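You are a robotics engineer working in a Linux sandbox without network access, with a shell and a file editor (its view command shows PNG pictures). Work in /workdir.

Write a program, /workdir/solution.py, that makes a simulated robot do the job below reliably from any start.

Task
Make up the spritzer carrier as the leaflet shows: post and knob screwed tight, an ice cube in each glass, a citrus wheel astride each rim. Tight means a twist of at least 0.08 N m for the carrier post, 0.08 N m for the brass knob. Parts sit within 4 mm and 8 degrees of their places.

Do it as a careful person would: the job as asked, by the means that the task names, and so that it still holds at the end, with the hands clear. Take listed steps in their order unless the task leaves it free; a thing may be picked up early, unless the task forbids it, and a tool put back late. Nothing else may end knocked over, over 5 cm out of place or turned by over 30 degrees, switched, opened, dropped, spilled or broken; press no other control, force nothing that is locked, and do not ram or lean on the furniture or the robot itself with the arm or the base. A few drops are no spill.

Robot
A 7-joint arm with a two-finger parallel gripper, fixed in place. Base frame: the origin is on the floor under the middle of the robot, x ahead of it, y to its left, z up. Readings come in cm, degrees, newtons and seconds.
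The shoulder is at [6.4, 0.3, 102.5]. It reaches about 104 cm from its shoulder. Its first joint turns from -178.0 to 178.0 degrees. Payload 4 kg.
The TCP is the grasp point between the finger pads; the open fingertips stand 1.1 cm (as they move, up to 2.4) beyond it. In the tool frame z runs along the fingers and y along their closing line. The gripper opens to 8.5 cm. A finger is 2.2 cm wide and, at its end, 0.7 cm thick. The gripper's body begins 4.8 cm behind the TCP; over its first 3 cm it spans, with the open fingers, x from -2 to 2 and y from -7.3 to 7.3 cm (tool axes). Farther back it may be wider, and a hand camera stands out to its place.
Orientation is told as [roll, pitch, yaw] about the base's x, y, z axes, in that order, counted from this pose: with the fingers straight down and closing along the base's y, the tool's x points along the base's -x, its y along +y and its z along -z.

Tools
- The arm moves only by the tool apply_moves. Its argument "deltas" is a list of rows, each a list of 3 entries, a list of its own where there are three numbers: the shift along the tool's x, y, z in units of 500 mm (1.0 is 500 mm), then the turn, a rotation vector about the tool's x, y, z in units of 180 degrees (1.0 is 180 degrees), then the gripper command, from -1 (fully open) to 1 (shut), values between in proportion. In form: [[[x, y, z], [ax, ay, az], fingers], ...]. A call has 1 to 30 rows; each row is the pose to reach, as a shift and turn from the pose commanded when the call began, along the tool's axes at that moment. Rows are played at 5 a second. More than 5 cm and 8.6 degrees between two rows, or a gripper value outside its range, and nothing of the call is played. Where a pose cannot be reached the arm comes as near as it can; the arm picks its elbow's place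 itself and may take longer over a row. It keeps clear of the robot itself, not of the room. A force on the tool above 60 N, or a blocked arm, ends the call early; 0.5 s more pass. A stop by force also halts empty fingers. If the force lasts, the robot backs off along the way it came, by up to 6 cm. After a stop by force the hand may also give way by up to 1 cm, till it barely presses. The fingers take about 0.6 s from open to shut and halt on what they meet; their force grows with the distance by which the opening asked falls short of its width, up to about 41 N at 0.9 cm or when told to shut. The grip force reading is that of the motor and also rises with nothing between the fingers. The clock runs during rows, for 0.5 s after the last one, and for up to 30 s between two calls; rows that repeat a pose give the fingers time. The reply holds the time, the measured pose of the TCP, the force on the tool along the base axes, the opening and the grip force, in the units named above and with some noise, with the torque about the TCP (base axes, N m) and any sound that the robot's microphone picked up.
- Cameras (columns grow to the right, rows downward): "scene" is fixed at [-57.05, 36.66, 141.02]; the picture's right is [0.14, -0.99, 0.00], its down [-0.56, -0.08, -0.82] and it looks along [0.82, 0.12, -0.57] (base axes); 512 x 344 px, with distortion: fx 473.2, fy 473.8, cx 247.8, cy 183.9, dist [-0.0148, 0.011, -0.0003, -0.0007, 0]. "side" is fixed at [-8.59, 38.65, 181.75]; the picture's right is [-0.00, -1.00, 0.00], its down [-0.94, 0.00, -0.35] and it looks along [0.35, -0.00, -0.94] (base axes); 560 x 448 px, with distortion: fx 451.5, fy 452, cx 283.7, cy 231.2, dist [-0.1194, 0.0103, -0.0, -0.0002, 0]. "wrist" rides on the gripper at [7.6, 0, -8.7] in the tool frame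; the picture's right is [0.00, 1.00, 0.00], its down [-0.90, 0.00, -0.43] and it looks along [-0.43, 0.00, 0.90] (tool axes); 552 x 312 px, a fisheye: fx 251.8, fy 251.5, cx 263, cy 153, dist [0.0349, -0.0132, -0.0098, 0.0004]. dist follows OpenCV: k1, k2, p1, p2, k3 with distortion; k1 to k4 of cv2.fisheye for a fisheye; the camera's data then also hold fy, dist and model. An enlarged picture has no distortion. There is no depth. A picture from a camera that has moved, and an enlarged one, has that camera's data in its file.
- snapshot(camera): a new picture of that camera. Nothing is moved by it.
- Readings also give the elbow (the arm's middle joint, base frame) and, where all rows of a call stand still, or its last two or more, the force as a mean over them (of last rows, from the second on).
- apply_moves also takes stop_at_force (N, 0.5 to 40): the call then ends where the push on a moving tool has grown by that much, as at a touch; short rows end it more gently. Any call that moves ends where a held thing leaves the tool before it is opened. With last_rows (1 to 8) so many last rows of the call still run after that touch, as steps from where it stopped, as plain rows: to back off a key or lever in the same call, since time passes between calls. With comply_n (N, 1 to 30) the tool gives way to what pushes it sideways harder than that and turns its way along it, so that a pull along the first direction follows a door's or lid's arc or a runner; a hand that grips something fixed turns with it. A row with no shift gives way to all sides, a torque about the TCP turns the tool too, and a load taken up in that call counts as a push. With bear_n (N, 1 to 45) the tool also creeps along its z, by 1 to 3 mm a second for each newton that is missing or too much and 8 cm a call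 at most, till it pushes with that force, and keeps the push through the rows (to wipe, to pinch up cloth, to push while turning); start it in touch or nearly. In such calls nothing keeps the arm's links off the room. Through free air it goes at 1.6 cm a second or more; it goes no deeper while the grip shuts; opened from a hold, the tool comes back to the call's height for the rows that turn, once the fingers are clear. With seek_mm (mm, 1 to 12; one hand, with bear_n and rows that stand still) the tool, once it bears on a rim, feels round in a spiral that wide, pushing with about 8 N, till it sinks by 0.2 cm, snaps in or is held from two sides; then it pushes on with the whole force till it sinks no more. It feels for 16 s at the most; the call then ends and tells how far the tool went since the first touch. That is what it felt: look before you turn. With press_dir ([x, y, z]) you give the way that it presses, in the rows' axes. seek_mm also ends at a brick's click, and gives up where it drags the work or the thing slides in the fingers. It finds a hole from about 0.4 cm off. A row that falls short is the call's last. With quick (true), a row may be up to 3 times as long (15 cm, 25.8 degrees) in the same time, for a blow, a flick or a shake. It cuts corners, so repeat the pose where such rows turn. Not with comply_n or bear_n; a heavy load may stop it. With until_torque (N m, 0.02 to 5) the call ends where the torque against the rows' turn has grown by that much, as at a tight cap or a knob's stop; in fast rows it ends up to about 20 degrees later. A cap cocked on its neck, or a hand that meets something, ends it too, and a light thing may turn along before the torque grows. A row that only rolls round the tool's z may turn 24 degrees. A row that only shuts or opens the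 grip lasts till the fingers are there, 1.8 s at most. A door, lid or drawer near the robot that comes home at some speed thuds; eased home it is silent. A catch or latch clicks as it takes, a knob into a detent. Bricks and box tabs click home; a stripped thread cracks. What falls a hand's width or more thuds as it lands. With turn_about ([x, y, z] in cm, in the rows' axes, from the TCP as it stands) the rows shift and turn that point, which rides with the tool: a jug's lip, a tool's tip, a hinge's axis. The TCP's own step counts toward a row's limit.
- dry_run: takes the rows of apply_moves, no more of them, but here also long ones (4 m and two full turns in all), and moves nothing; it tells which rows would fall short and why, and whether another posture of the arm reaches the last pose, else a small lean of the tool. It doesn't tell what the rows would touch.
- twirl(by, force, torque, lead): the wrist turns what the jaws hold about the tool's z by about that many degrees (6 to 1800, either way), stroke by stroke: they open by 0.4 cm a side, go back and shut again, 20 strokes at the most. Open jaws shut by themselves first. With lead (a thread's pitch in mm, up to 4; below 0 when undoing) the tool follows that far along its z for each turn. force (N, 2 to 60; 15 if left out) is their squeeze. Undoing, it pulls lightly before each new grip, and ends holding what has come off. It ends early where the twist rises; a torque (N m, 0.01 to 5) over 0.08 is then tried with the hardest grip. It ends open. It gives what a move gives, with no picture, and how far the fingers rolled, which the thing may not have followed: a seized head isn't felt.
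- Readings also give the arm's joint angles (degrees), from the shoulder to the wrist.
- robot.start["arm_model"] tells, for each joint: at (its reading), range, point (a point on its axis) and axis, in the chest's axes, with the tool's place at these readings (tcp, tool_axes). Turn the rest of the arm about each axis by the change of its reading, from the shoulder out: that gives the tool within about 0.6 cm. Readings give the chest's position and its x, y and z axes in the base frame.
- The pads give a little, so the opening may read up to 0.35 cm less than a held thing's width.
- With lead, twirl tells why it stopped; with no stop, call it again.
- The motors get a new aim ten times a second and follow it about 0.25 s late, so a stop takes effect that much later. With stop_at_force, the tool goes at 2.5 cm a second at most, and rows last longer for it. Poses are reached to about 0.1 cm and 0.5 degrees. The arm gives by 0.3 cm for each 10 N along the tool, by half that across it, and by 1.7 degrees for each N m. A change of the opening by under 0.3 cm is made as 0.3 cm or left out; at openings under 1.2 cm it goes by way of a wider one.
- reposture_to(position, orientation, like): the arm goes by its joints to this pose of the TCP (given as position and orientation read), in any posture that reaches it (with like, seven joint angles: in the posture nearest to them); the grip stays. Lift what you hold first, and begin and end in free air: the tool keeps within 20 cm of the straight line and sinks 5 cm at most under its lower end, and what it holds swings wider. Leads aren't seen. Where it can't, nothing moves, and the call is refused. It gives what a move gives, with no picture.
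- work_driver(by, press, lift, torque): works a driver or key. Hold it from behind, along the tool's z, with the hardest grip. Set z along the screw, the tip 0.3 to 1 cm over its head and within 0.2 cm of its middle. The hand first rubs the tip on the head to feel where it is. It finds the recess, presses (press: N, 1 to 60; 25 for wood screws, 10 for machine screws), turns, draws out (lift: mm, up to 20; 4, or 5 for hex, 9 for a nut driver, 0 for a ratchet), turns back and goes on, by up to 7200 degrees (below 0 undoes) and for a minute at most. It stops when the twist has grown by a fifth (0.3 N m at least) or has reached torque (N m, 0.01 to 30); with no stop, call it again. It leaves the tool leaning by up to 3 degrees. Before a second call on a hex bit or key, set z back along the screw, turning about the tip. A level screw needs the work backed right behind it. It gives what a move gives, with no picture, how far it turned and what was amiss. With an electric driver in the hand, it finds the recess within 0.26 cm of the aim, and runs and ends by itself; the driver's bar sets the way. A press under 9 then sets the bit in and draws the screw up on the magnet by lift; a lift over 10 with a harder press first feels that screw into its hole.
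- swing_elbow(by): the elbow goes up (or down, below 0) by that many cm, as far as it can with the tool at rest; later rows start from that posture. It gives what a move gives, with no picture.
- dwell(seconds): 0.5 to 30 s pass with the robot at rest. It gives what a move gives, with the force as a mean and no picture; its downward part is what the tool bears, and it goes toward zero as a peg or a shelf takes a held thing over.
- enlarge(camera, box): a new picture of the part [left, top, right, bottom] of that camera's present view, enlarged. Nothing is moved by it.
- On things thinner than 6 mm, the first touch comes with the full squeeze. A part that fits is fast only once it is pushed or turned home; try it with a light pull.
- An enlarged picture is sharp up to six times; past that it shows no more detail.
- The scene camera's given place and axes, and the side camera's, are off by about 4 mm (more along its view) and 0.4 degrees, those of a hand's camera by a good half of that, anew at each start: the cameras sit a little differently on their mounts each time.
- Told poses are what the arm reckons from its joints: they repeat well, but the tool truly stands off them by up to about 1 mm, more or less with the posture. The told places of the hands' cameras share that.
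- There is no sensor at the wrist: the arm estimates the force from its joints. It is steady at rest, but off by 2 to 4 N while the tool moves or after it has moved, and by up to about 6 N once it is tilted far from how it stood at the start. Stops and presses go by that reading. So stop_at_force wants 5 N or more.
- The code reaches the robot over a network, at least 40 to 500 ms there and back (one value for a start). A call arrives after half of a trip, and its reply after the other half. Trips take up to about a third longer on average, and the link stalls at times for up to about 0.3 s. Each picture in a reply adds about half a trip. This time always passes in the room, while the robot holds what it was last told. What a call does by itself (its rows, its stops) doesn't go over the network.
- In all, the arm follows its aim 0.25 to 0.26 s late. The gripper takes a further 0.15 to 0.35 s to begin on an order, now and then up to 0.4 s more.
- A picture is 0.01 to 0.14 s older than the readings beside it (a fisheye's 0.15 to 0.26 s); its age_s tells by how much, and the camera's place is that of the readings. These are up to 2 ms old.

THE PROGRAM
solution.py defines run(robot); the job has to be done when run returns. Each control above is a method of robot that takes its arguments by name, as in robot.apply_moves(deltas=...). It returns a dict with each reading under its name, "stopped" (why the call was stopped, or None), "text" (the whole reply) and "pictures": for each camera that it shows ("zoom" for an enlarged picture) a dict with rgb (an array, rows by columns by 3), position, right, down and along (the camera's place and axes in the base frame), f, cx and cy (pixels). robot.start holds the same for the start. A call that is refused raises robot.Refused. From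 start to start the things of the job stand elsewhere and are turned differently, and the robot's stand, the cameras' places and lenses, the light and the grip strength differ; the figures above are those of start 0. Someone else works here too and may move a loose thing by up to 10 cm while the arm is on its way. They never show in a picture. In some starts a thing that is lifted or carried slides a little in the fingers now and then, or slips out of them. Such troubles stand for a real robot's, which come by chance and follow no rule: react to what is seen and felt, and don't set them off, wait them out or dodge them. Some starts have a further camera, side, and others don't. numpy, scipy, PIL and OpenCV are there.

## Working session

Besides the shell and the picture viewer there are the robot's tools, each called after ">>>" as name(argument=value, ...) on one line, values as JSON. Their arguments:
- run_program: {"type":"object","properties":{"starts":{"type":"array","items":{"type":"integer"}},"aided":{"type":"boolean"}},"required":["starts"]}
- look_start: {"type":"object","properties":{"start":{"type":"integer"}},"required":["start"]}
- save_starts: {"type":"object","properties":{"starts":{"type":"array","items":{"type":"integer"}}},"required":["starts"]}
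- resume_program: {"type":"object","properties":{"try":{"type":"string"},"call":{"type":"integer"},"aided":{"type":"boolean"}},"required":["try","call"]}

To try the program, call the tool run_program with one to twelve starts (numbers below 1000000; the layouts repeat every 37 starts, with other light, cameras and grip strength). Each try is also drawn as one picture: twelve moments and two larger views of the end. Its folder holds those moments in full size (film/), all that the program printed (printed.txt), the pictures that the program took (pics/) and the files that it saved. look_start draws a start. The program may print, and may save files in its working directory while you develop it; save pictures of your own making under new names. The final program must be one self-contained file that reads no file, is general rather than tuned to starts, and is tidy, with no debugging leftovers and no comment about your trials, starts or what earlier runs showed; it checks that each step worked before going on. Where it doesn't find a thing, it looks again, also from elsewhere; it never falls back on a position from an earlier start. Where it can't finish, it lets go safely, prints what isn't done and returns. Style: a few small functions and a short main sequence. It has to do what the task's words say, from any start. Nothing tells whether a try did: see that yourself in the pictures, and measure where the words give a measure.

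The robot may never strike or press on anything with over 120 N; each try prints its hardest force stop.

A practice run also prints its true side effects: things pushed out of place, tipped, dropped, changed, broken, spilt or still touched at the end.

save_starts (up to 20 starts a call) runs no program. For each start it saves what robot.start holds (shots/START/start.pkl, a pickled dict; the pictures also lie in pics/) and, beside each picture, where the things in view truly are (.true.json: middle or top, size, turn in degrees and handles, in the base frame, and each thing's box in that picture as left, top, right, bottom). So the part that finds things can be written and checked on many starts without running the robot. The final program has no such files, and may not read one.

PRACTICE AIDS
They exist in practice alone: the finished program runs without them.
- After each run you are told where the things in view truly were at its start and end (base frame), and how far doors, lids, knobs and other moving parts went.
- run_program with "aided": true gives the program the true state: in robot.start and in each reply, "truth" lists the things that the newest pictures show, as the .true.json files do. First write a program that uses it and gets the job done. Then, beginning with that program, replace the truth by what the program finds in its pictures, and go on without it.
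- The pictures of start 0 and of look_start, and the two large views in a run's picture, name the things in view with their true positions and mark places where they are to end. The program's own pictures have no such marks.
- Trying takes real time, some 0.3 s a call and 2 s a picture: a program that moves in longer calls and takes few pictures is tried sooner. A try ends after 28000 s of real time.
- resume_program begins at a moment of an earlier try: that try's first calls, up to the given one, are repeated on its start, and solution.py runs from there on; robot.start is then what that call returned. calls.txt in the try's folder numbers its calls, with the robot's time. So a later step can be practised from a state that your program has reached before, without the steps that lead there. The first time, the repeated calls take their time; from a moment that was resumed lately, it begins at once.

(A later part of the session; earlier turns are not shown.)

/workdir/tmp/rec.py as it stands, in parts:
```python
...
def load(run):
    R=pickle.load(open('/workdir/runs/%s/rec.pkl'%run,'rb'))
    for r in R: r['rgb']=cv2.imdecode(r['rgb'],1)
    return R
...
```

```bash
cd /workdir; cat tmp/mc.txt; f=$(ls shots/0/pics/*scene*.true.json shots/0/*scene*.true.json 2>/dev/null| head -1); python3 -c "
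import json;d=json.load(open('$f'));print(type(d), d.keys() if isinstance(d,dict) else set(k for t in d for k in t)); print([t['name'] for t in (d if isinstance(d,list) else d['things'])])"; ls start0/pics pics | head -20; grep -E "^ +#" runs/025_start2/log.txt | tail -62 | grep -B1 -A3 "stop_at" | cut -c1-150 | sed -n '1,18p'
```

```text
<class 'dict'> dict_keys(['time_s', 'things'])
['spritzer carrier', 'spritzer glass', 'berry ice cube', 'lime wheel', 'spritzer glass', 'berry ice cube', 'lemon wheel', 'spritzer glass', 'berry ice cube', 'lime wheel', 'spritzer glass', 'berry ice cube', 'lemon wheel', 'carrier post', 'brass knob', 'ice dish']
pics:

start0/pics:
000_scene.json
000_scene.png
000_side.json
000_side.png
000_wrist.json
000_wrist.png
   #272 apply_m 3  t 888.4 r353 [52.82, 36.31, 90.03] F [0.2, 1.1, -0.4] gap 0.8 24.8 q52,47,30,66,-23,71,-21 
  #273 apply_m 19 {'stop_at_force': 6} t 893.0 r356 [52.86, 36.34, 86.43] F [-1.9, -0.1, 0.4] gap 0.8 24.8 q51,49,29,69,-24,67,-21 
  #274 apply_m 5  t 895.2 r357 [52.86, 36.35, 86.43] F [-2.2, 0.1, 0.1] gap 2.64 0.2 q51,49,29,69,-24,67,-21 
  #275 apply_m 7  t 897.4 r357 [52.85, 36.33, 95.41] F [-1.0, 2.4, -0.6] gap 2.64 0.1 q51,44,30,61,-21,79,-23 
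 #276 apply_m 5  t 899.2 r358 [44.45, 36.15, 96.89] F [-0.5, -0.6, -2.0] gap 8.48 0.0 q72,30,37,87,-12,58,-33 
--
  #281 apply_m 2  t 906.3 r362 [58.6, 21.44, 87.89] F [1.8, 0.2, -0.8] gap 2.56 0.1 q32,43,19,74,-14,64,36 
  #282 apply_m 16 {'stop_at_force': 6} t 910.3 r363 [58.55, 21.49, 80.33] F [-1.3, 1.4, 0.6] gap 2.6 0.0 q32,49,18,78,-17,54,38 
  #283 apply_m 5  t 912.5 r364 [58.56, 21.49, 80.36] F [-1.1, 1.1, 0.7] gap 0.8 24.9 q32,49,18,78,-17,54,38 
  #284 apply_m 7  t 914.7 r365 [58.57, 21.46, 84.66] F [-1.4, 1.1, -0.4] gap 0.8 25.2 q32,46,19,76,-15,59,37 
   #285 apply_m 14  t 918.4 r368 [42.44, 46.73, 96.32] F [0.1, 0.6, -0.7] gap 0.8 25.0 q56,42,10,59,-6,78,43 
--
   #289 apply_m 3  t 922.2 r371 [42.27, 46.38, 90.08] F [-0.4, 1.3, -0.7] gap 0.8 24.5 q57,44,10,66,-7,69,44 
  #290 apply_m 19 {'stop_at_force': 6} t 924.5 r372 [42.26, 46.47, 89.42] F [0.0, 0.9, -1.4] gap 0.8 25.3 q57,45,10,67,-7,68,43 ['stopped in row 7: th
  #291 apply_m 16 {'stop_at_force': 6} t 928.5 r376 [42.14, 46.38, 86.47] F [0.9, 4.0, 1.2] gap 0.8 24.7 q57,46,9,70,-7,63,44 
  #292 apply_m 5  t 930.8 r377 [42.15, 46.28, 86.49] F [0.5, 0.5, -0.1] gap 2.64 0.0 q56,46,9,70,-7,63,44 
  #293 apply_m 7  t 933.0 r378 [42.16, 46.29, 95.5] F [-0.1, 1.1, -1.4] gap 2.64 0.1 q56,41,9,61,-6,76,43 
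 #294 apply_m 5  t 934.8 r378 [42.36, 38.02, 96.94] F [-0.1, -0.5, -0.7] gap 8.48 0.1 q45,27,6,86,-14,60,58 
```

View /workdir/start0/pics/000_side.png

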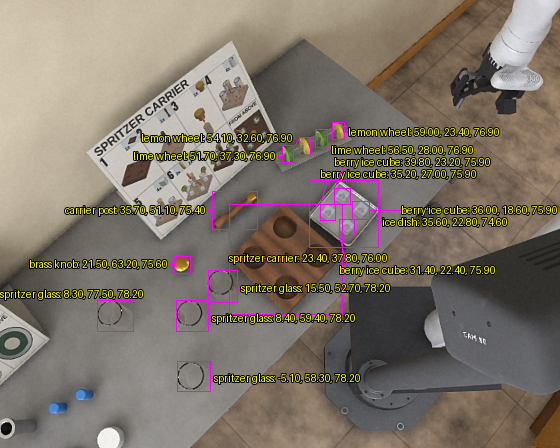

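```bash
cd /workdir && ls && cat build.sh && wc -l src/*.py && cat tmp/mc.txt; ps aux | grep python | head
```

```text
build.sh
final.py
pics
runs
shots
solution.py
src
start0
tmp
#!/bin/sh
cd /workdir; cat src/?_*.py > final.py
if [ "$1" = final ]; then cp final.py solution.py; else cat final.py tmp/dev.py $1 > solution.py; fi
python3 -c "exec(compile(open('solution.py').read(),'s','exec'))" && wc -l final.py
  103 src/a_geom.py
   57 src/b_shapes.py
  254 src/c_vision.py
  274 src/d_plan.py
  111 src/e_arm.py
  275 src/f_scene.py
  259 src/g_job.py
 1333 total
agent     4765  0.0  0.0   7696  3224 ?        S    19:00   0:00 timeout 2000 python3 tmp/mc.py [('wheel',1)]
agent     4888  0.0  0.0   4320  2652 ?        S    19:05   0:00 grep python
```

```bash
cd /workdir && cat src/a_geom.py src/b_shapes.py src/c_vision.py
```

```text
"""Makes up the spritzer carrier: post, knob, four glasses, four ice cubes, four citrus wheels.

Lengths are in cm and angles in degrees. A pose is a 4 x 4 matrix in the base frame.
"""
from collections import namedtuple
from contextlib import suppress
from functools import cache
from itertools import islice, product

import cv2
import numpy as np
from scipy import ndimage
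from scipy.spatial import ConvexHull, KDTree
from scipy.spatial.transform import Rotation

TABLE = 74.0
UP = np.array([0.0, 0.0, 1.0])
inv, norm = np.linalg.inv, np.linalg.norm


class Trouble(Exception):
    """A step did not work as planned."""


# ---------------------------------------------------------------- geometry

def wrap(angle, period=360.0):
    return (angle + period / 2) % period - period / 2


def heading(angle):
    return np.array([np.cos(np.radians(angle)), np.sin(np.radians(angle)), 0.0])


def bearing(vector):
    return np.degrees(np.arctan2(vector[1], vector[0]))


def angle_between(a, b):
    return np.degrees(np.arccos(np.clip(a @ b / norm(a) / norm(b), -1, 1)))


def corner(a, b, opposite):
    """A triangle's angle between its sides a and b."""
    return np.degrees(np.arccos((a * a + b * b - opposite ** 2) / (2 * a * b)))


def shift(x=0.0, y=0.0, z=0.0):
    pose = np.eye(4)
    pose[:3, 3] = x, y, z
    return pose


def turn(axis, angle):
    i, j = {"x": (1, 2), "y": (2, 0), "z": (0, 1)}[axis]
    c, s = np.cos(np.radians(angle)), np.sin(np.radians(angle))
    pose = np.eye(4)
    pose[i, i], pose[i, j], pose[j, i], pose[j, j] = c, -s, s, c
    return pose


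def nudge(six):
    """The pose made of a shift and a rotation vector."""
    pose = shift(*six[:3])
    pose[:3, :3] = cv2.Rodrigues(np.radians(np.asarray(six[3:], float)))[0]
    return pose


def difference(a, b):
    """Shift and rotation vector that lead from pose a to pose b, in a's axes."""
    step = inv(a) @ b
    return np.r_[step[:3, 3], Rotation.from_matrix(step[:3, :3]).as_rotvec(degrees=True)]


def near(a, b, distance, angle):
    six = difference(a, b)
    return norm(six[:3]) <= distance and norm(six[3:]) <= angle


def straight(a, b, stride):
    """The poses that lead from a to b in steps of at most the stride and 7.5 degrees."""
    six = difference(a, b)
    count = int(max(norm(six[:3]) / stride, norm(six[3:]) / 7.5)) + 1
    return [a @ nudge(six * k / count) for k in range(1, count + 1)]


def apply(pose, points):
    return np.asarray(points) @ pose[:3, :3].T + pose[:3, 3]


def outside(region, points):
    """How far the points lie outside the region's convex outline, seen from above."""
    sides = ConvexHull(region[:, :2]).equations
    return (points[..., :2] @ sides[:, :2].T + sides[:, 2]).max(axis=-1)


def raised(pose, height):
    return shift(z=height) @ pose


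def hand(side, lean=0.0):
    """Tool axes with the camera toward the bearing side and the fingers leaning that way."""
    return turn("z", side) @ turn("x", 180) @ turn("y", lean)


# ---------------------------------------------------------------- shapes
# A shape is a list of convex parts, each given by its corner points. A thing's own frame
# has its origin in the middle of its foot (a wheel's in its hub) and z pointing to its top.

def box(xs, ys, zs):
    return np.array(list(product(xs, ys, zs)), float)


def rings(*profile, at=(0.0, 0.0), n=40):
    """Points on circles, given as (radius, height), round an upright axis."""
    a = np.linspace(0, 2 * np.pi, n, endpoint=False)
    return np.vstack([np.c_[at[0] + r * np.cos(a), at[1] + r * np.sin(a), np.full(n, z)] for r, z in profile])


def rounded_cube(half, radius):
    ball = np.array([p for p in product((-1, 0, 1), repeat=3) if any(p)], float)
    ball *= radius / norm(ball, axis=1)[:, None]
    inner = (radius - half, half - radius)
    corners = (box(inner, inner, inner)[:, None] + ball).reshape(-1, 3)
    return corners[ConvexHull(corners).vertices]


DECK, POCKET_FLOOR, CARRIER_STUD = 2.8, 1.2, 1.2
POST_HEIGHT, POST_STUD = 12.5, 1.0
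GLASS_HEIGHT, GLASS_FLOOR, RIM_RADIUS, WHEEL_SLOT = 8.5, 0.9, 2.76, 0.7
POCKETS = 5.39 * np.array([(1, 1), (-1, 1), (-1, -1), (1, -1)])

SHAPES = {
    "carrier": [box((-9.8, 9.8), (-9.8, 9.8), (0, DECK))],
    "post": [rings((1.48, 0), (1.48, 1.42), (0.88, 2.05)), rings((0.88, 2.05), (0.88, 8.55)),
             rings((0.88, 8.55), (1.27, 9.15), (1.27, POST_HEIGHT)),
             rings((0.36, POST_HEIGHT), (0.36, POST_HEIGHT + POST_STUD))],
    "knob": [rings((1.87, 1.55), (1.87, 2.8), (1.3, 3.05), (0.3, 3.3)), rings((1.18, 0), (1.18, 1.55))],
    "glass": [rings((2.9, 0), (2.9, GLASS_HEIGHT))],
    "cube": [rounded_cube(1.37, 0.2) + 1.4 * UP],
    "wheel": [apply(turn("x", 90), rings((2.38, -0.39), (2.38, 0.39)))],
    "rack": [box((-3, 3), (-3.2, 3.2), (-2.9, -2.4)), box((-0.15, 0.15), (-3.2, 3.2), (-2.4, 0.7))],
    "dish": [box((-4, 4), (-4, 4), (-0.5, 0.7))],
    "leaflet": [np.vstack([box((-21, 21), (0, 0.5), (0,)), box((-21, 21), (14.3, 14.8), (26.5,))]),
                box((-21, 21), (0, 19.3), (0, 0.3))],
}


def finger_tip(gap):
    """How far the finger tips stand beyond the tool point at this opening."""
    return np.sqrt(32.5 - (gap / 2 - 0.6) ** 2) - 3.28


def finger_shape(gap):
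    y, z = gap / 2, finger_tip(gap)
    one = [box((-1.1, 1.1), (y, y + 0.7), (z - 3.8, z)),
           box((-0.8, 0.8), (y + 0.7, y + 1.3), (z - 3.8, z - 0.7)),
           np.vstack([box((-1.4, 1.4), (y, y + 3.1), (z - 4.3,)), box((-1.4, 1.4), (y, y + 1.4), (z - 3.6,)),
                      box((-2, 2), (1.0, 6.9), (-7.3,))])]
    return one + [part * [1, -1, 1] for part in one] + [box((-2, 2), (-3.5, 3.5), (-8.3, -4.8))]


# ---------------------------------------------------------------- vision
# A thing is known by outlines: parts whose picture stands out in a colour channel by some contrast.

Outline = namedtuple("Outline", "parts channel contrast")
# A look is a thing in one resting pose. It is sought by its signs in a plan at some height and at
# these yaws; then its outlines are fitted with some play.
Look = namedtuple("Look", "outlines signs rest height blur yaws play")
FLAT, ROUND = (1, 1, 0, 0, 0, 10), (1, 1, 0, 0, 0, 0)
OUTLINES = {
    "carrier": [Outline(SHAPES["carrier"], "warm", 0.5), Outline([rings((2.98, DECK), at=at) for at in POCKETS], "dark", 0.25)],
    "post": [Outline(SHAPES["post"], "warm", 0.5)],
    "knob": [Outline(SHAPES["knob"], "yellow", 0.9)],
    "glass": [Outline([rings((2.9, GLASS_HEIGHT))], "dark", 0.3), Outline([rings((2.62, GLASS_HEIGHT))], "light", 0.3)],
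    "cube": [Outline(SHAPES["cube"], "cool", 0.1)],
    "wheel": [Outline(SHAPES["wheel"], "yellow", 0.8)],
    "leaflet": [Outline(SHAPES["leaflet"][:1], "light", 0.4)],
}
MARKS = {"post": [Outline([rings((1.5, 0), (1.5, 1.5))], "yellow", 0.7)], "cube": [Outline([rings((0.8, 1.4))], "berry", 0.15)]}


def look_of(kind, rest, height, blur, yaws=(0,), play=FLAT):
    return Look(OUTLINES[kind], OUTLINES[kind] + MARKS.get(kind, []), rest, height, blur, yaws, play)


def lying_glass(tilt, yaws):
    """A glass on its side, or with one end up on something, shows only faint edges."""
    rest = shift(z=2.9 * np.sin(np.radians(tilt)) + 4.25 * np.cos(np.radians(tilt))) @ turn("y", tilt)
    return Look([Outline(SHAPES["glass"], "dark", 0.1)], [Outline(SHAPES["glass"], "edges", 0.01)],
                rest @ shift(z=-4.25), rest[2, 3], 1.0, yaws, (1, 1, 0.3, 0, 5, 10))


# Things as they are laid out.
LOOKS = {
    "carrier": look_of("carrier", shift(), DECK, 1.5, range(0, 90, 6)),
    "post": look_of("post", shift(-6.75, 0, 1.5) @ turn("y", 91), 1.5, 0.8, range(0, 360, 8), (1, 1, 0.1, 0, 1.5, 10)),
    "knob": look_of("knob", shift(), 2.2, 0.8, play=ROUND),
    "glass": look_of("glass", shift(), GLASS_HEIGHT, 0.35, play=ROUND),
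    "cube": look_of("cube", shift(z=0.5), 1.9, 0.7, range(0, 90, 15)),
    "wheel": look_of("wheel", shift(z=2.95), 3.6, 0.8, range(0, 180, 15)),
    "leaflet": look_of("leaflet", shift(), 0.0, 1.5),
}
# Things on the bare table, as they are set down there and as they may lie after a fall.
ON_TABLE = {
    "post": [LOOKS["post"]],
    "knob": [LOOKS["knob"],
             look_of("knob", shift(-1.5, 0, 1.09) @ turn("y", 66), 1.9, 0.8, range(0, 360, 15), (1, 1, 0.1, 0, 3, 20))],
    "glass": [LOOKS["glass"], lying_glass(90, range(0, 180, 10)), lying_glass(68, range(0, 360, 10))],
    "cube": [look_of("cube", shift(), 1.4, 0.7, range(0, 90, 15))],
    "wheel": [look_of("wheel", shift(z=2.38), 3.0, 0.8, range(0, 180, 15)),
              look_of("wheel", shift(z=0.4) @ turn("x", 90), 0.8, 0.8, play=ROUND)],
}


def colour_cast(pictures):
    """The camera's tint, as log ratios of red to green and green to blue, taken from the grey table."""
    logs = np.log(np.concatenate([p["rgb"][:2 * len(p["rgb"]) // 3].reshape(-1, 3) for p in pictures]) + 4.0)
    return np.median(logs[:, :2] - logs[:, 1:], axis=0)


def camera_pose(picture):
    return np.vstack([np.c_[picture["right"], picture["down"], picture["along"], picture["position"]], [0, 0, 0, 1]])


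def edges(rgb):
    light = np.log(cv2.GaussianBlur(rgb.astype(np.float32), (0, 0), 0.8) + 4).mean(axis=2)
    return np.minimum(abs(light - cv2.GaussianBlur(light, (0, 0), 2.5)), 0.05)


class View:
    """An enlarged picture from the hand's camera. The mount corrects the camera's told place, screens hide
    parts of the view, and edges that an earlier picture from the same place shows too are left out."""

    def __init__(self, picture, cast, mount, screens):
        self.told, self.mount = camera_pose(picture), mount
        self.f, self.centre = picture["f"], np.array([picture["cx"], picture["cy"]])
        logs = np.log(cv2.GaussianBlur(picture["rgb"].astype(np.float32), (0, 0), 0.8) + 4)
        red, yellow = logs[..., 0] - logs[..., 1] - float(cast[0]), logs[..., 1] - logs[..., 2] - float(cast[1])
        light = logs.mean(axis=2)
        self.channels = {"light": light, "dark": -light, "red": red, "yellow": np.clip(yellow, 0, 1),
                         "warm": np.clip(red + np.minimum(yellow, 0.4), -0.1, 0.7),
                         "cool": np.clip(-yellow - np.minimum(red, 0), -0.1, 0.25),
                         "berry": np.clip(red - yellow, -0.05, 0.3), "edges": edges(picture["rgb"])}
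        if "earlier" in picture:
            old = cv2.dilate(cv2.GaussianBlur(edges(picture["earlier"]), (0, 0), 1), np.ones((3, 3)))
            self.channels["edges"] = np.maximum(self.channels["edges"] - old, 0)
        self.clear = np.pad(np.ones(np.array(light.shape) - 2, np.float32), 1)
        for part in screens:
            corners = np.clip(self.project(part), -5e3, 5e3).astype(np.int32)
            cv2.fillConvexPoly(self.clear, cv2.convexHull(corners), 0)
        self.clear = cv2.erode(self.clear, np.ones((11, 11)))

    def project(self, points):
        seen = apply(inv(self.told @ self.mount), points)
        return self.centre + self.f * seen[..., :2] / np.maximum(seen[..., 2:], 0.5)

    def read(self, channel, pixels):
        image = self.clear if channel == "clear" else self.channels[channel]
        return cv2.remap(image, pixels.astype(np.float32), None, cv2.INTER_LINEAR, borderMode=cv2.BORDER_REPLICATE)

    def silhouette(self, parts, pose):
        """Points of the parts that make their visible outline, and its outward normals in the picture."""
        hulls = []
        for part in parts:
            pixels = self.project(apply(pose, part)).astype(np.float32)
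            order = cv2.convexHull(pixels, returnPoints=False).ravel()
            hulls.append((part[order], pixels[order]))
        points, normals = [], []
        for own, (corners, pixels) in enumerate(hulls):
            sides = np.roll(pixels, -1, axis=0) - pixels
            lengths = norm(sides, axis=1) + 1e-6
            marks = np.r_[0, np.cumsum(lengths)]
            along = np.linspace(0, marks[-1], int(np.clip(marks[-1] / 5, 8, 120)), endpoint=False)
            i = np.searchsorted(marks, along, side="right") - 1
            share = ((along - marks[i]) / lengths[i])[:, None]
            point = corners[i] * (1 - share) + np.roll(corners, -1, axis=0)[i] * share
            pixel = self.project(apply(pose, point))
            keep = self.read("clear", pixel[None])[0] > 0.5
            for other, (_, hull) in enumerate(hulls):
                if other != own:
                    keep &= [cv2.pointPolygonTest(hull, tuple(p), True) < -1.5 for p in pixel]
            points.append(point[keep])
            normals.append((sides[i, ::-1] * [1, -1] / lengths[i, None])[keep])
        return np.vstack(points), np.vstack(normals)

    def trace(self, outline, pose, reach):
        """The picture's edges within reach of an outline, or None where too little of it is in view."""
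        points, normals = self.silhouette(outline.parts, pose)
        if len(points) < 6:
            return None
        scale = self.f / max(apply(inv(self.told) @ pose, points)[:, 2].mean(), 1.0)
        width = int(np.clip(reach * scale, 2, 80))
        offsets = np.arange(-width - 3, width + 3.1, 0.5)
        pixels = self.project(apply(pose, points))
        across = pixels[:, None] + offsets[:, None] * normals[:, None]
        profile = sum(self.read(outline.channel, across + k * (normals[:, ::-1] * [1, -1])[:, None])
                      for k in (-1.5, 0, 1.5)) / 3
        slope = -8 * ndimage.gaussian_filter1d(profile, 2.0, axis=1, order=1)[:, 5:-5] / outline.contrast
        before, peak, after = slope[:, :-2], slope[:, 1:-1], slope[:, 2:]
        merit = (peak >= before) * (peak > after) * peak * (1 - 0.3 * (offsets[6:-6] / width) ** 2)
        best = np.arange(len(merit)), merit.argmax(axis=1)
        place = offsets[6 + best[1]] + 0.25 * ((before - after) / np.minimum(before - 2 * peak + after, -1e-6))[best]
        is_edge = merit[best] > 0.25
        return Trace(self, points, normals, pixels + (place * is_edge)[:, None] * normals, is_edge, scale)


class Trace(namedtuple("Trace", "view points normals pixels is_edge scale")):
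    def misses(self, pose):
        """How far the outline at this pose lies from the edges, in units of what they can tell."""
        apart = ((self.view.project(apply(pose, self.points)) - self.pixels) * self.normals).sum(axis=1)
        return np.where(self.is_edge, apart / (0.7 + 0.03 * self.scale), 100.0)


def settle(misses, start, spread, slack):
    """Robust least squares; spread tells how far each unknown is expected to stray from zero."""
    x, stiffness = start.copy(), 1 / np.maximum(spread, 1e-6) ** 2
    for _ in range(4):
        r = misses(x)
        slopes = np.stack([(misses(x + 1e-3 * e) - r) / 1e-3 if s else 0 * r
                           for e, s in zip(np.eye(len(x)), spread)], axis=1)
        weights = 0.2 / (1 + (r / slack) ** 2) ** 2
        x -= np.linalg.solve(slopes.T * weights @ slopes + np.diag(stiffness), slopes.T @ (weights * r) + stiffness * x)
    return x


def fit(outlines, views, pose, spread, reach, pivot=None):
    """Move the pose about the pivot till the outlines lie on the pictures' edges. Twelve spreads instead
    of six fit the camera's mount too. Returns the pose and the share of the outline that met an edge."""
    pivot = pose if pivot is None else pivot
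    spread, mount = np.array(spread, float), views[0].mount

    def placed(x):
        if len(x) > 6:
            for view in views:
                view.mount = mount @ nudge(x[6:])
        return pivot @ nudge(x[:6]) @ inv(pivot) @ pose

    def misses(x):
        where = placed(x)
        return np.concatenate([trace.misses(where) for trace in traces])

    x = np.zeros(len(spread))
    for stride in np.geomspace(reach, 0.12, 4):
        traces = [t for view in views for o in outlines if (t := view.trace(o, placed(x), stride))]
        if not traces:
            return pose, 0.0
        x = settle(misses, x, spread, 1 + 10 * stride)
    hits = abs(misses(x)) < 2
    return placed(x), hits.sum() / (len(hits) + 5)


def seen_from_above(views, channel, grid):
    """The views' mean picture on a level grid of points, and where any of them shows it."""
    total, count = 0.0, 0.0
    for view in views:
        pixels = view.project(grid)
        clear = view.read("clear", pixels)
        total, count = total + clear * view.read(channel, pixels), count + clear
    seen = count > 0.5
    nearest = ndimage.distance_transform_edt(~seen, return_distances=False, return_indices=True)
    return (total / np.maximum(count, 0.5))[tuple(nearest)], seen


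def stencil(outline, pose, blur, step):
    """A filter that gives 1 where the outline's plan stands out by its contrast."""
    plans = [apply(pose, part)[:, :2] for part in outline.parts]
    grid = level_grid((0, 0), max(abs(plan).max() for plan in plans) + 3 * blur, 1.0, step)
    image = np.clip(0.5 - np.min([outside(plan, grid) for plan in plans], axis=0) / step, 0, 1).astype(np.float32)
    edge = image - cv2.GaussianBlur(image, (0, 0), blur / step)
    return edge / (edge * image).sum() / outline.contrast


def level_grid(centre, radius, height, step):
    steps = step * np.arange(-int(radius / step), int(radius / step) + 1)
    x, y = np.meshgrid(centre[0] + steps, centre[1] + steps)
    return np.dstack([x, y, np.full_like(x, height)])


def search(look, views, centre, radius, count):
    """Up to count fitted poses of a thing within a radius, as (pose, share of its outline seen), best first."""
    step = min(look.blur / 2, 0.5)
    size = max(norm(apply(look.rest, part)[:, :2], axis=1).max() for o in look.outlines for part in o.parts)
    grid = level_grid(centre, radius + size, TABLE + look.height, step)
    plans = [seen_from_above(views, outline.channel, grid) for outline in look.signs]
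    scores = np.array([np.min([cv2.filter2D(plan, -1, stencil(o, turn("z", yaw) @ look.rest, look.blur, step))
                               for o, (plan, _) in zip(look.signs, plans)], axis=0) for yaw in look.yaws])
    score = scores.max(axis=0) * plans[0][1] * (norm(grid[..., :2] - centre[:2], axis=2) <= radius)
    found = []
    while len(found) < count and score.max() > 0.15:
        cell = np.unravel_index(score.argmax(), score.shape)
        frame = shift(*grid[cell][:2], TABLE) @ turn("z", look.yaws[scores[:, cell[0], cell[1]].argmax()])
        found.append(fit(look.outlines, views, frame @ look.rest, look.play, look.blur, frame))
        score[norm(grid - grid[cell], axis=2) < max(2.5, size / 2)] = 0
    return sorted(found, key=lambda item: -item[1])


def find_slot(views, pose):
    """The wheel's pose, rolled till its slot lies on the dullest spoke of the face in view."""
    angles, total = np.arange(0, 360, 2), 0.0
    spokes = np.array([apply(turn("y", angle), [(0, 0, -r) for r in (0.8, 1.1, 1.4, 1.7)]) for angle in angles])
    for view in views:
        camera = apply(inv(pose), view.told[:3, 3])
        pixels = view.project(apply(pose, spokes + [0, 0.39 * np.sign(camera[1]), 0]))
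        weight = view.read("clear", pixels).min() * (camera[1] / norm(camera)) ** 2
        total = total + weight * (view.read("light", pixels) + view.read("yellow", pixels)).mean(axis=1)
    return pose @ turn("y", angles[ndimage.gaussian_filter1d(total, 4, mode="wrap").argmin()])


def find_foot(views, pose):
    """The lying glass's pose, end for end if the thick foot, which bends the light more, is at its other end."""
    poses = pose, pose @ shift(z=GLASS_HEIGHT) @ turn("y", 180)
    band = np.array([box((0,), np.linspace(-2.4, 2.4, 25), np.linspace(0.4, 1.4, 11))])
    return max(poses, key=lambda pose: seen_from_above(views, "edges", apply(pose, band))[0].mean())
```

```bash
cd /workdir && cat src/d_plan.py src/e_arm.py
```

```text
# ---------------------------------------------------------------- reach and clearance

class Kinematics:
    """The arm in its elbow-up posture."""
    LOW = np.array([-100, 0, -1, 16, -150, 18, -162])
    HIGH = np.array([110, 120, 1, 140, 150, 113, 162])

    def __init__(self, start):
        points = np.array(start["arm_model"]["point"])
        self.shoulder = np.array(start["chest position"]) + [points[0, 0], points[0, 1], points[1, 2]]
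        self.upper, self.fore = norm(points[3] - points[1]), norm(points[5] - points[3])
        self.hand = norm(start["arm_model"]["tcp"] - points[5])

    def wrist(self, pose):
        return pose[:3, 3] - self.hand * pose[:3, 2] - self.shoulder

    def joints(self, pose):
        wrist = self.wrist(pose)
        span = np.clip(norm(wrist), 15, self.upper + self.fore - 1e-3)
        q1, q2 = bearing(wrist), angle_between(wrist, UP) - corner(self.upper, span, self.fore)
        q4 = 180 - corner(self.upper, self.fore, span)
        m = (turn("z", q1) @ turn("y", q2 + q4)).T[:3, :3] @ pose[:3, :3]
        return np.array([q1, q2, 0, q4, -bearing(m[:, 2]), angle_between(m[:, 2], UP), -bearing([m[2, 0], -m[2, 1]])])

    def forearm(self, q):
        return (shift(*self.shoulder) @ turn("z", q[0]) @ turn("y", q[1]) @ shift(z=self.upper)
                @ turn("y", q[3]) @ shift(z=self.fore))

    def pose(self, q):
        return self.forearm(q) @ turn("z", -q[4]) @ turn("y", q[5]) @ turn("z", 180 - q[6]) @ shift(z=self.hand)

    def strain(self, pose):
        """Zero for an easy posture, more near a joint's limit, infinite beyond it."""
        q = self.joints(pose)
        room = np.delete(np.minimum(q - self.LOW, self.HIGH - q), 2)
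        return np.inf if room.min() < 0 else (np.maximum(1 - room / [10, 12, 8, 20, 8, 25], 0) ** 2).sum()

    def lifted(self, pose, height):
        """The pose raised, and drawn in toward the robot as far as the arm's length demands."""
        pose = raised(pose, height)
        wrist = self.wrist(pose)
        reach = np.sqrt(max((self.upper + self.fore - 1.0) ** 2 - wrist[2] ** 2, 0))
        return shift(*(min(reach - norm(wrist[:2]), 0) * heading(bearing(wrist)))) @ pose

    def column(self, pose, height):
        """The pose and those above it, a row apart; the hand leans away where a joint is at its end."""
        above = [self.lifted(pose, h) for h in np.linspace(0, height, max(int(height / 2.5 + 1.9), 1))[1:]]
        low, high = np.minimum(self.LOW, self.joints(pose)), np.maximum(self.HIGH, self.joints(pose))
        return [pose] + [self.pose(np.clip(self.joints(p), low, high)) for p in above]

    def between(self, start, goal):
        """Poses from start to goal along a straight line in the joints, each a row apart."""
        a, b = self.joints(start), self.joints(goal)
        fine = [self.pose(a + (b - a) * t) for t in np.linspace(0, 1, 9)]
        steps = abs(np.array([difference(p, q) for p, q in zip(fine, fine[1:])]))
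        count = int(8 * max(norm(steps[:, :3], axis=1).max() / 4, norm(steps[:, 3:], axis=1).max() / 7)) + 1
        return [self.pose(a + (b - a) * k / count) for k in range(1, count)] + [goal]


@cache
def hand_boxes(gap):
    """The hand's half at y > 0 as boxes (x, y and z ranges) in the tool frame."""
    y, z = gap / 2, finger_tip(gap)
    link = np.linspace((y + 3.1, z - 4.6), (6.1 + 0.08 * gap, -5.8 - 0.28 * gap), 4)
    return np.array([[(-1.1, 1.1), (y, y + 0.7), (z - 3.8, z)],
                     [(-0.8, 0.8), (y, y + 1.3), (z - 3.8, z - 0.7)],
                     [(-2.0, 2.0), (y, y + 2.0), (-8.3, z - 3.7)],
                     *([(-1.4, 1.4), (y, out), (low - 1.4, low)] for out, low in link),
                     [(-2.0, 2.0), (-4.0, 4.0), (-10.0, -6.0)],
                     [(-5.6, -3.3), (-1.8, 1.8), (-12.0, -8.2)],
                     [(3.5, 9.8), (-1.6, 1.6), (-12.3, -8.3)],
                     [(3.5, 7.7), (-4.6, 4.6), (-17.5, -13.5)]])


def box_distance(points, boxes):
    beyond = abs(points[:, None] - boxes.mean(axis=2)) - np.ptp(boxes, axis=2) / 2
    return (norm(np.maximum(beyond, 0), axis=2) + np.minimum(beyond.max(axis=2), 0)).min(initial=np.inf)


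def rod_distance(points, radius, low, high):
    beyond = np.c_[np.hypot(points[:, 0], points[:, 1]) - radius, np.maximum(low - points[:, 2], points[:, 2] - high)]
    return (norm(np.maximum(beyond, 0), axis=1) + np.minimum(beyond.max(axis=1), 0)).min(initial=np.inf)


def skin(parts, spacing):
    """Points spread over the surface of a shape."""
    points = []
    for part in parts:
        for triangle in part[ConvexHull(part).simplices]:
            n = int(norm(triangle - np.roll(triangle, 1, axis=0), axis=1).max() / spacing) + 1
            points.append(np.array([(i, j, n - i - j) for i in range(n + 1) for j in range(n + 1 - i)]) / n @ triangle)
    points = np.vstack(points)
    return points[np.unique(np.round(points / spacing), axis=0, return_index=True)[1]]


SKINS = {kind: skin(parts, {"leaflet": 2.0, "carrier": 1.2, "dish": 1.2}.get(kind, 0.7)) for kind, parts in SHAPES.items()}


class Space:
    """What stands on the table, as the arm has to keep clear of it."""

    def __init__(self, kinematics, things):
        self.arm = kinematics
        self.points = np.vstack([apply(thing.pose, SKINS[thing.kind]) for thing in things])
        self.tree = KDTree(self.points)

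    def clearance(self, pose, gap, load=None):
        """The least distance of hand, forearm and load (points in the tool frame) from the things."""
        points = apply(inv(pose), self.points)
        tall = self.points[self.points[:, 2] > TABLE + 12]
        least = min(rod_distance(points, 3.75, -14, -8.3), rod_distance(points, 4.7, -self.arm.hand - 5, -14),
                    rod_distance(apply(inv(self.arm.forearm(self.arm.joints(pose))), tall), 6.5, -self.arm.fore, 5))
        points = points[norm(points - [0, 0, -4], axis=1) < 21]
        if load is not None:
            least = min(least, self.tree.query(apply(pose, load), distance_upper_bound=4)[0].min() - 0.5)
        points[:, 1] = abs(points[:, 1])
        return min(least, box_distance(points, hand_boxes(gap)))

    def cost(self, poses, gap, load=None):
        """How ill the hand fits at these poses, of which the first is the lowest; infinite where it doesn't."""
        strain = max(self.arm.strain(pose) for pose in poses)
        if strain == np.inf or lowest(poses[0], gap) < TABLE + 0.15:
            return np.inf
        least = min(self.clearance(pose, gap, load if k > 1 else None) for k, pose in enumerate(poses))
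        return np.inf if least < 0.25 else strain + 2 * max(1 / least - 0.4, 0)

    def route(self, start, goal, gap, load=None):
        """The poses that lead up and over the things, and those that lead down again. A load is carried low."""
        routes = []
        for level in (10.5, 13, 16.5) * (load is not None) + (21.5, 26, 31):
            up, down = (self.arm.column(pose, TABLE + level - lowest(pose, gap, load)) for pose in (start, goal))
            over = self.arm.between(up[-1], down[-1])
            room = min(min(self.clearance(pose, gap, load), lowest(pose, gap, load) - TABLE - 7) for pose in over)
            routes.append((room, up[1:] + over, down[-2::-1]))
            if room > 2.5:
                break
        room, over, down = max(routes, key=lambda route: route[0])
        if room < 0.8:
            raise Trouble("no clear way for the arm")
        return over, down


def lowest(pose, gap, load=None):
    corners = np.vstack([box(*ranges) for ranges in hand_boxes(gap)])
    points = [corners, corners * [1, -1, 1], rings((4.7, -14), (4.7, -36), n=12)] + ([] if load is None else [load])
    return apply(pose, np.vstack(points))[:, 2].min()


# ---------------------------------------------------------------- grasps

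class Grasp(namedtuple("Grasp", "height bite width loose lean cost final twist", defaults=(0, 0, True, 0))):
    """A way to hold a thing: where on its axis, how far the finger tips reach past that, its width there,
    the opening that frees it, and the fingers' lean against its axis and twist about it. Only a final
    grasp puts a thing into its place; the others serve to set it up or bring it within reach."""

    @property
    def tool(self):
        """The tool's pose in the thing's frame."""
        return shift(z=self.height) @ hand(self.twist, self.lean) @ shift(z=self.bite - finger_tip(self.width))


def leaning(height, bite, width, loose, leans, **more):
    return [Grasp(height, bite, width, loose, lean, min(abs(lean) / 12, 3), **more) for lean in leans]


def across_flat_wheel(lean):
    """The fingers span the wheel, with their lower corners just off the table and a little past the hub."""
    sin, cos = abs(np.sin(np.radians(lean))), np.cos(np.radians(lean))
    bite = (0.2 - 1.1 * cos) / sin
    return Grasp(bite * cos - 0.8 * sin, bite, 4.76, 5.8, lean, 3, False, 90)


FROM_ABOVE = {"post": Grasp(11.0, 1.7, 2.54, 4.6), "knob": Grasp(2.2, 1.2, 3.74, 5.6)}
GRASPS = {
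    "post": [Grasp(height, bite, width, width + 1.1, lean * sign, cost)
             for height, bite, width, cost, leans in ((6.5, 0.5, 1.76, 0, (50, 60, 42, 70, 80, 90)),
                                                      (10.8, 0.5, 2.54, 1, (50, 70, 90)), (4.2, 0.5, 1.76, 1, (70, 90)),
                                                      (6.5, 0.25, 1.76, 2, (90,)))
             for lean in leans for sign in (1, -1)] + [FROM_ABOVE["post"]],
    "knob": [FROM_ABOVE["knob"]] + leaning(2.2, 0.7, 3.74, 4.8, (10, 20, 30, 40, 55, 70, -40, -55, -70), final=False),
    "glass": leaning(6.7, 1.7, 5.8, 7.6, (0, 5, 10, 20, 30, 40))
             + leaning(5.8, 1.0, 5.8, 7.0, (55, 70, 88, -55, -70, -88), final=False),
    "cube": leaning(2.35, 0.45, 2.8, 4.2, (0, 5, -5, 10, -10, 16)),
    "wheel": leaning(1.6, 0.6, 0.8, 2.6, (0, 5, 10, -8, 16, -16, 22)) + leaning(1.2, 0.5, 0.8, 2.6, (55, -55), final=False)
             + [across_flat_wheel(lean) for lean in (50, -50, 62, -62, 74, -74, 90, -90)],
}
SYMMETRY = {"carrier": 90, "post": 10, "knob": 15, "glass": 15, "cube": 90, "wheel": 180}
STAND_OFF, DETOUR_COST, GOOD_ENOUGH = 9.0, 1.0, 4.0
Plan = namedtuple("Plan", "cost grasp source target")
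NO_PLAN = Plan(np.inf, None, None, None)


def best_spin(space, kind, pose, grasp, picking=False):
    """Of the thing's turns about its axis that make no difference, the one that suits the grasp best."""
    load = apply(inv(grasp.tool), SKINS[kind])
    best = np.inf, None
    for spin in range(0, 360, SYMMETRY[kind]):
        spun = pose @ turn("z", spin)
        tool = spun @ grasp.tool
        slant = (angle_between(tool[:3, 2], -UP) / 45) ** 2 + 3 * abs(tool[2, 1])
        if slant + space.arm.strain(tool) < best[0]:
            poses = [tool] + [space.arm.lifted(tool, h) for h in (3, 7, 12, 18)]
            cost = space.cost(poses, grasp.loose, load)
            if picking and slant + cost < best[0]:
                cost = max(cost, space.cost([tool @ shift(z=-d) for d in (2, 5, STAND_OFF)], grasp.loose))
            best = min(best, (slant + cost, spun), key=lambda item: item[0])
    return best


def free_spots(space, kind, area, rest, yaws):
    """Resting poses inside the area's outline that leave room round the thing, handiest first."""
    grid = level_grid(area.mean(axis=0), 50, 0.0, 2.0).reshape(-1, 3)
    grid = grid[outside(area, grid) < -3]
    plan_view, spots = KDTree(space.points[:, :2]), []
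    for point in grid:
        outward = point - space.arm.shoulder
        for yaw in yaws:
            pose = shift(*point[:2], TABLE) @ turn("z", bearing(-outward) + yaw) @ rest
            room = plan_view.query(apply(pose, SKINS[kind][::5])[:, :2])[0].min()
            if room > 1.5:
                spots.append((min(room, 7) - abs(norm(outward[:2]) - 56) / 5 - abs(wrap(yaw)) / 120, pose))
    chosen = []
    for _, pose in sorted(spots, key=lambda spot: -spot[0]):
        if not any(norm(pose[:3, 3] - other[:3, 3]) < 5 and near(pose, other, 5, 25) for other in chosen):
            chosen.append(pose)
            yield pose


def rank_grasps(space, kind, pose, grasps, picking=False):
    """The grasps that fit a thing at this pose, as (cost, grasp, its pose for that grasp), cheapest first."""
    ranked = [(cost + grasp.cost, grasp, spun) for grasp in grasps
              for cost, spun in [best_spin(space, kind, pose, grasp, picking)] if cost < np.inf]
    return sorted(ranked, key=lambda item: item[0])


def plan_leg(space, kind, picks, target):
    """The cheapest of the ranked picks that also puts the thing down at the target."""
    best = NO_PLAN
    for cost, grasp, source in picks:
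        if cost < best.cost:
            more, spun = best_spin(space, kind, target, grasp)
            best = min(best, Plan(cost + more, grasp, source, spun), key=lambda plan: plan.cost)
    return best


def plan_move(space, kind, source, target, area):
    """The next leg of a thing's way to the target: straight there, or to a spot where it is taken anew."""
    picks = rank_grasps(space, kind, source, GRASPS[kind], picking=True)
    best = plan_leg(space, kind, [pick for pick in picks if pick[1].final], target)
    if not picks or best.cost < (np.inf if kind in ("cube", "wheel") else GOOD_ENOUGH):
        return best
    places = rank_grasps(space, kind, target, [grasp for grasp in GRASPS[kind] if grasp.final])[:5]
    yaws = (0, 35, -35, 70, -70) if kind in ("post", "wheel") else (0,)
    for spot in islice(free_spots(space, kind, area, ON_TABLE[kind][0].rest, yaws), 40 if places else 0):
        rest = DETOUR_COST + min(cost + best_spin(space, kind, spot, grasp, True)[0] for cost, grasp, _ in places)
        if rest + picks[0][0] < best.cost:
            first = plan_leg(space, kind, picks[:5], spot)
            best = min(best, first._replace(cost=first.cost + rest), key=lambda plan: plan.cost)
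        if best.cost < DETOUR_COST + places[0][0] + picks[0][0] + 2:
            break
    return best


def plan_shift(space, kind, source, area, rest, suits):
    """A plan that lays a thing down, resting as it does now, at a free spot that suits."""
    picks = rank_grasps(space, kind, source, GRASPS[kind], picking=True)[:5]
    yaws = range(0, 360, 45) if rest[2, 2] < 0.9 else (0,)
    for spot in islice(free_spots(space, kind, area, rest, yaws), 24 if picks else 0):
        plan = plan_leg(space, kind, picks, spot)
        if plan.grasp and suits(spot):
            return plan
    return NO_PLAN


# ---------------------------------------------------------------- the arm

OPEN, DOWNWARD = 8.5, np.diag([-1.0, 1.0, -1.0])
WIDE_VIEW = (0.21, 0.0, 0.74, 0.8)
FELL_SHORT = "the arm fell short"


class Arm(Kinematics):
    """Moves the tool and takes pictures. The load is the skin of what it holds, in the tool frame."""

    def __init__(self, robot):
        super().__init__(robot.start)
        self.robot, self.gap, self.load = robot, OPEN, None
        self.note(robot.start)
        self.lens = robot.start["pictures"]["wrist"]
        self.camera = inv(self.at) @ camera_pose(self.lens)

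    def note(self, reply, aim=None):
        """Keep the measured pose, and the commanded one that the next rows count from."""
        self.reply, self.at = reply, shift(*reply["position"])
        self.at[:3, :3] = Rotation.from_euler("xyz", reply["orientation"], degrees=True).as_matrix() @ DOWNWARD
        reached = aim is not None and not reply.get("stopped") and near(aim, self.at, 0.3, 1.0)
        self.aim = aim @ nudge(0.3 * difference(aim, self.at)) if reached else self.at

    def play(self, poses, stride=4.5, **options):
        """Run through the poses in rows of at most the stride; returns why the motion was stopped, or None."""
        poses = [row for a, b in zip([self.aim] + poses, poses) for row in straight(a, b, stride)]
        for first in range(0, len(poses), 30):
            part = poses[first:first + 30]
            steps = [difference(self.aim, pose) for pose in part]
            fingers = float(np.clip(1 - 2 * self.gap / OPEN, -1, 1))
            rows = [[(step[:3] / 50).tolist(), (step[3:] / 180).tolist(), fingers] for step in steps]
            self.note(self.robot.apply_moves(deltas=rows, **options), part[-1])
            if "left the tool" in (self.reply["stopped"] or ""):
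                self.load = None
                raise Trouble("the thing has slipped from the fingers")
            if self.reply["stopped"] or not near(self.at, part[-1], 2.0, 5.0):
                return self.reply["stopped"] or FELL_SHORT

    def follow(self, poses, stride=4.5):
        """Move through free air and make sure of arriving."""
        stopped = self.play(poses + poses[-1:], stride)
        if stopped or not near(self.at, poses[-1], 0.35, 1.5):
            raise Trouble(stopped or FELL_SHORT)

    def move(self, goal, stride=3.0):
        self.follow([goal], stride)

    def feel(self, goal, stride=0.5):
        """Move toward the goal till something is touched; returns how far short of it the tool stands."""
        for _ in range(3):
            before = self.at
            if not self.play([goal], stride, stop_at_force=6) or near(before, self.at, 0.3, 5):
                break
        return norm(self.at[:3, 3] - goal[:3, 3])

    def reposture(self, goal):
        """Go to the goal by the joints, ending in the elbow-up posture."""
        angles = Rotation.from_matrix(goal[:3, :3] @ DOWNWARD).as_euler("xyz", degrees=True)
        self.note(self.robot.reposture_to(position=goal[:3, 3].tolist(), orientation=angles.tolist(),
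                                          like=self.joints(goal).tolist()), goal)

    def raise_elbow(self):
        """Undo the elbow's drift to the side, with the tool at rest."""
        if abs(self.reply["joint angles"][2]) > 40:
            self.note(self.robot.swing_elbow(by=30), self.aim)

    def cross(self, goal, space):
        """Go up and over the things till above the goal; returns the poses that lead down to it."""
        for _ in range(3):
            over, down = space.route(self.aim, goal, self.gap, self.load)
            stopped = self.play(over + over[-1:])
            if stopped not in (None, FELL_SHORT):
                break
            self.raise_elbow()
            if not stopped:
                return down
        raise Trouble(stopped)

    def travel(self, goal, space):
        if down := self.cross(goal, space):
            self.follow(down)

    def twirl(self):
        """Screw the thing between the fingers on by two turns; tells whether it has become tight."""
        self.note(self.robot.twirl(by=720, force=30, torque=0.2, lead=1.25))
        self.gap = self.reply["finger_gap"]
        return "rose to the torque" in (self.reply["stopped"] or "")

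    def grip(self, gap):
        """Set the fingers and return their opening."""
        self.gap = gap
        self.play([self.aim] * 5)
        return self.reply["finger_gap"]

    def picture(self, points=None):
        """An enlarged picture round the points, or a wide one of all that the fingers leave in view."""
        size = np.array(self.lens["rgb"].shape[1::-1])
        low, high = size * WIDE_VIEW[:2], size * WIDE_VIEW[2:]
        if points is not None:
            rays = apply(inv(self.at @ self.camera), points)
            aside = norm(rays[:, :2], axis=1, keepdims=True) + 1e-9
            pixels = self.lens["f"] * np.arctan2(aside, rays[:, 2:]) * rays[:, :2] / aside
            middle = (pixels.min(axis=0) + pixels.max(axis=0)) / 2 + [self.lens["cx"], self.lens["cy"]]
            half = np.clip(np.ptp(pixels, axis=0).max() / 2 + 10, 40, size[1] / 2 - 6)
            middle = np.clip(middle, half, size - half)
            low, high = middle - half, middle + half
        picture = self.robot.enlarge(camera="wrist", box=[int(v) for v in (*low, *high)])["pictures"]["zoom"]
        return dict(picture, fingers=[apply(self.at, part) for part in finger_shape(self.reply["finger_gap"])])
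```

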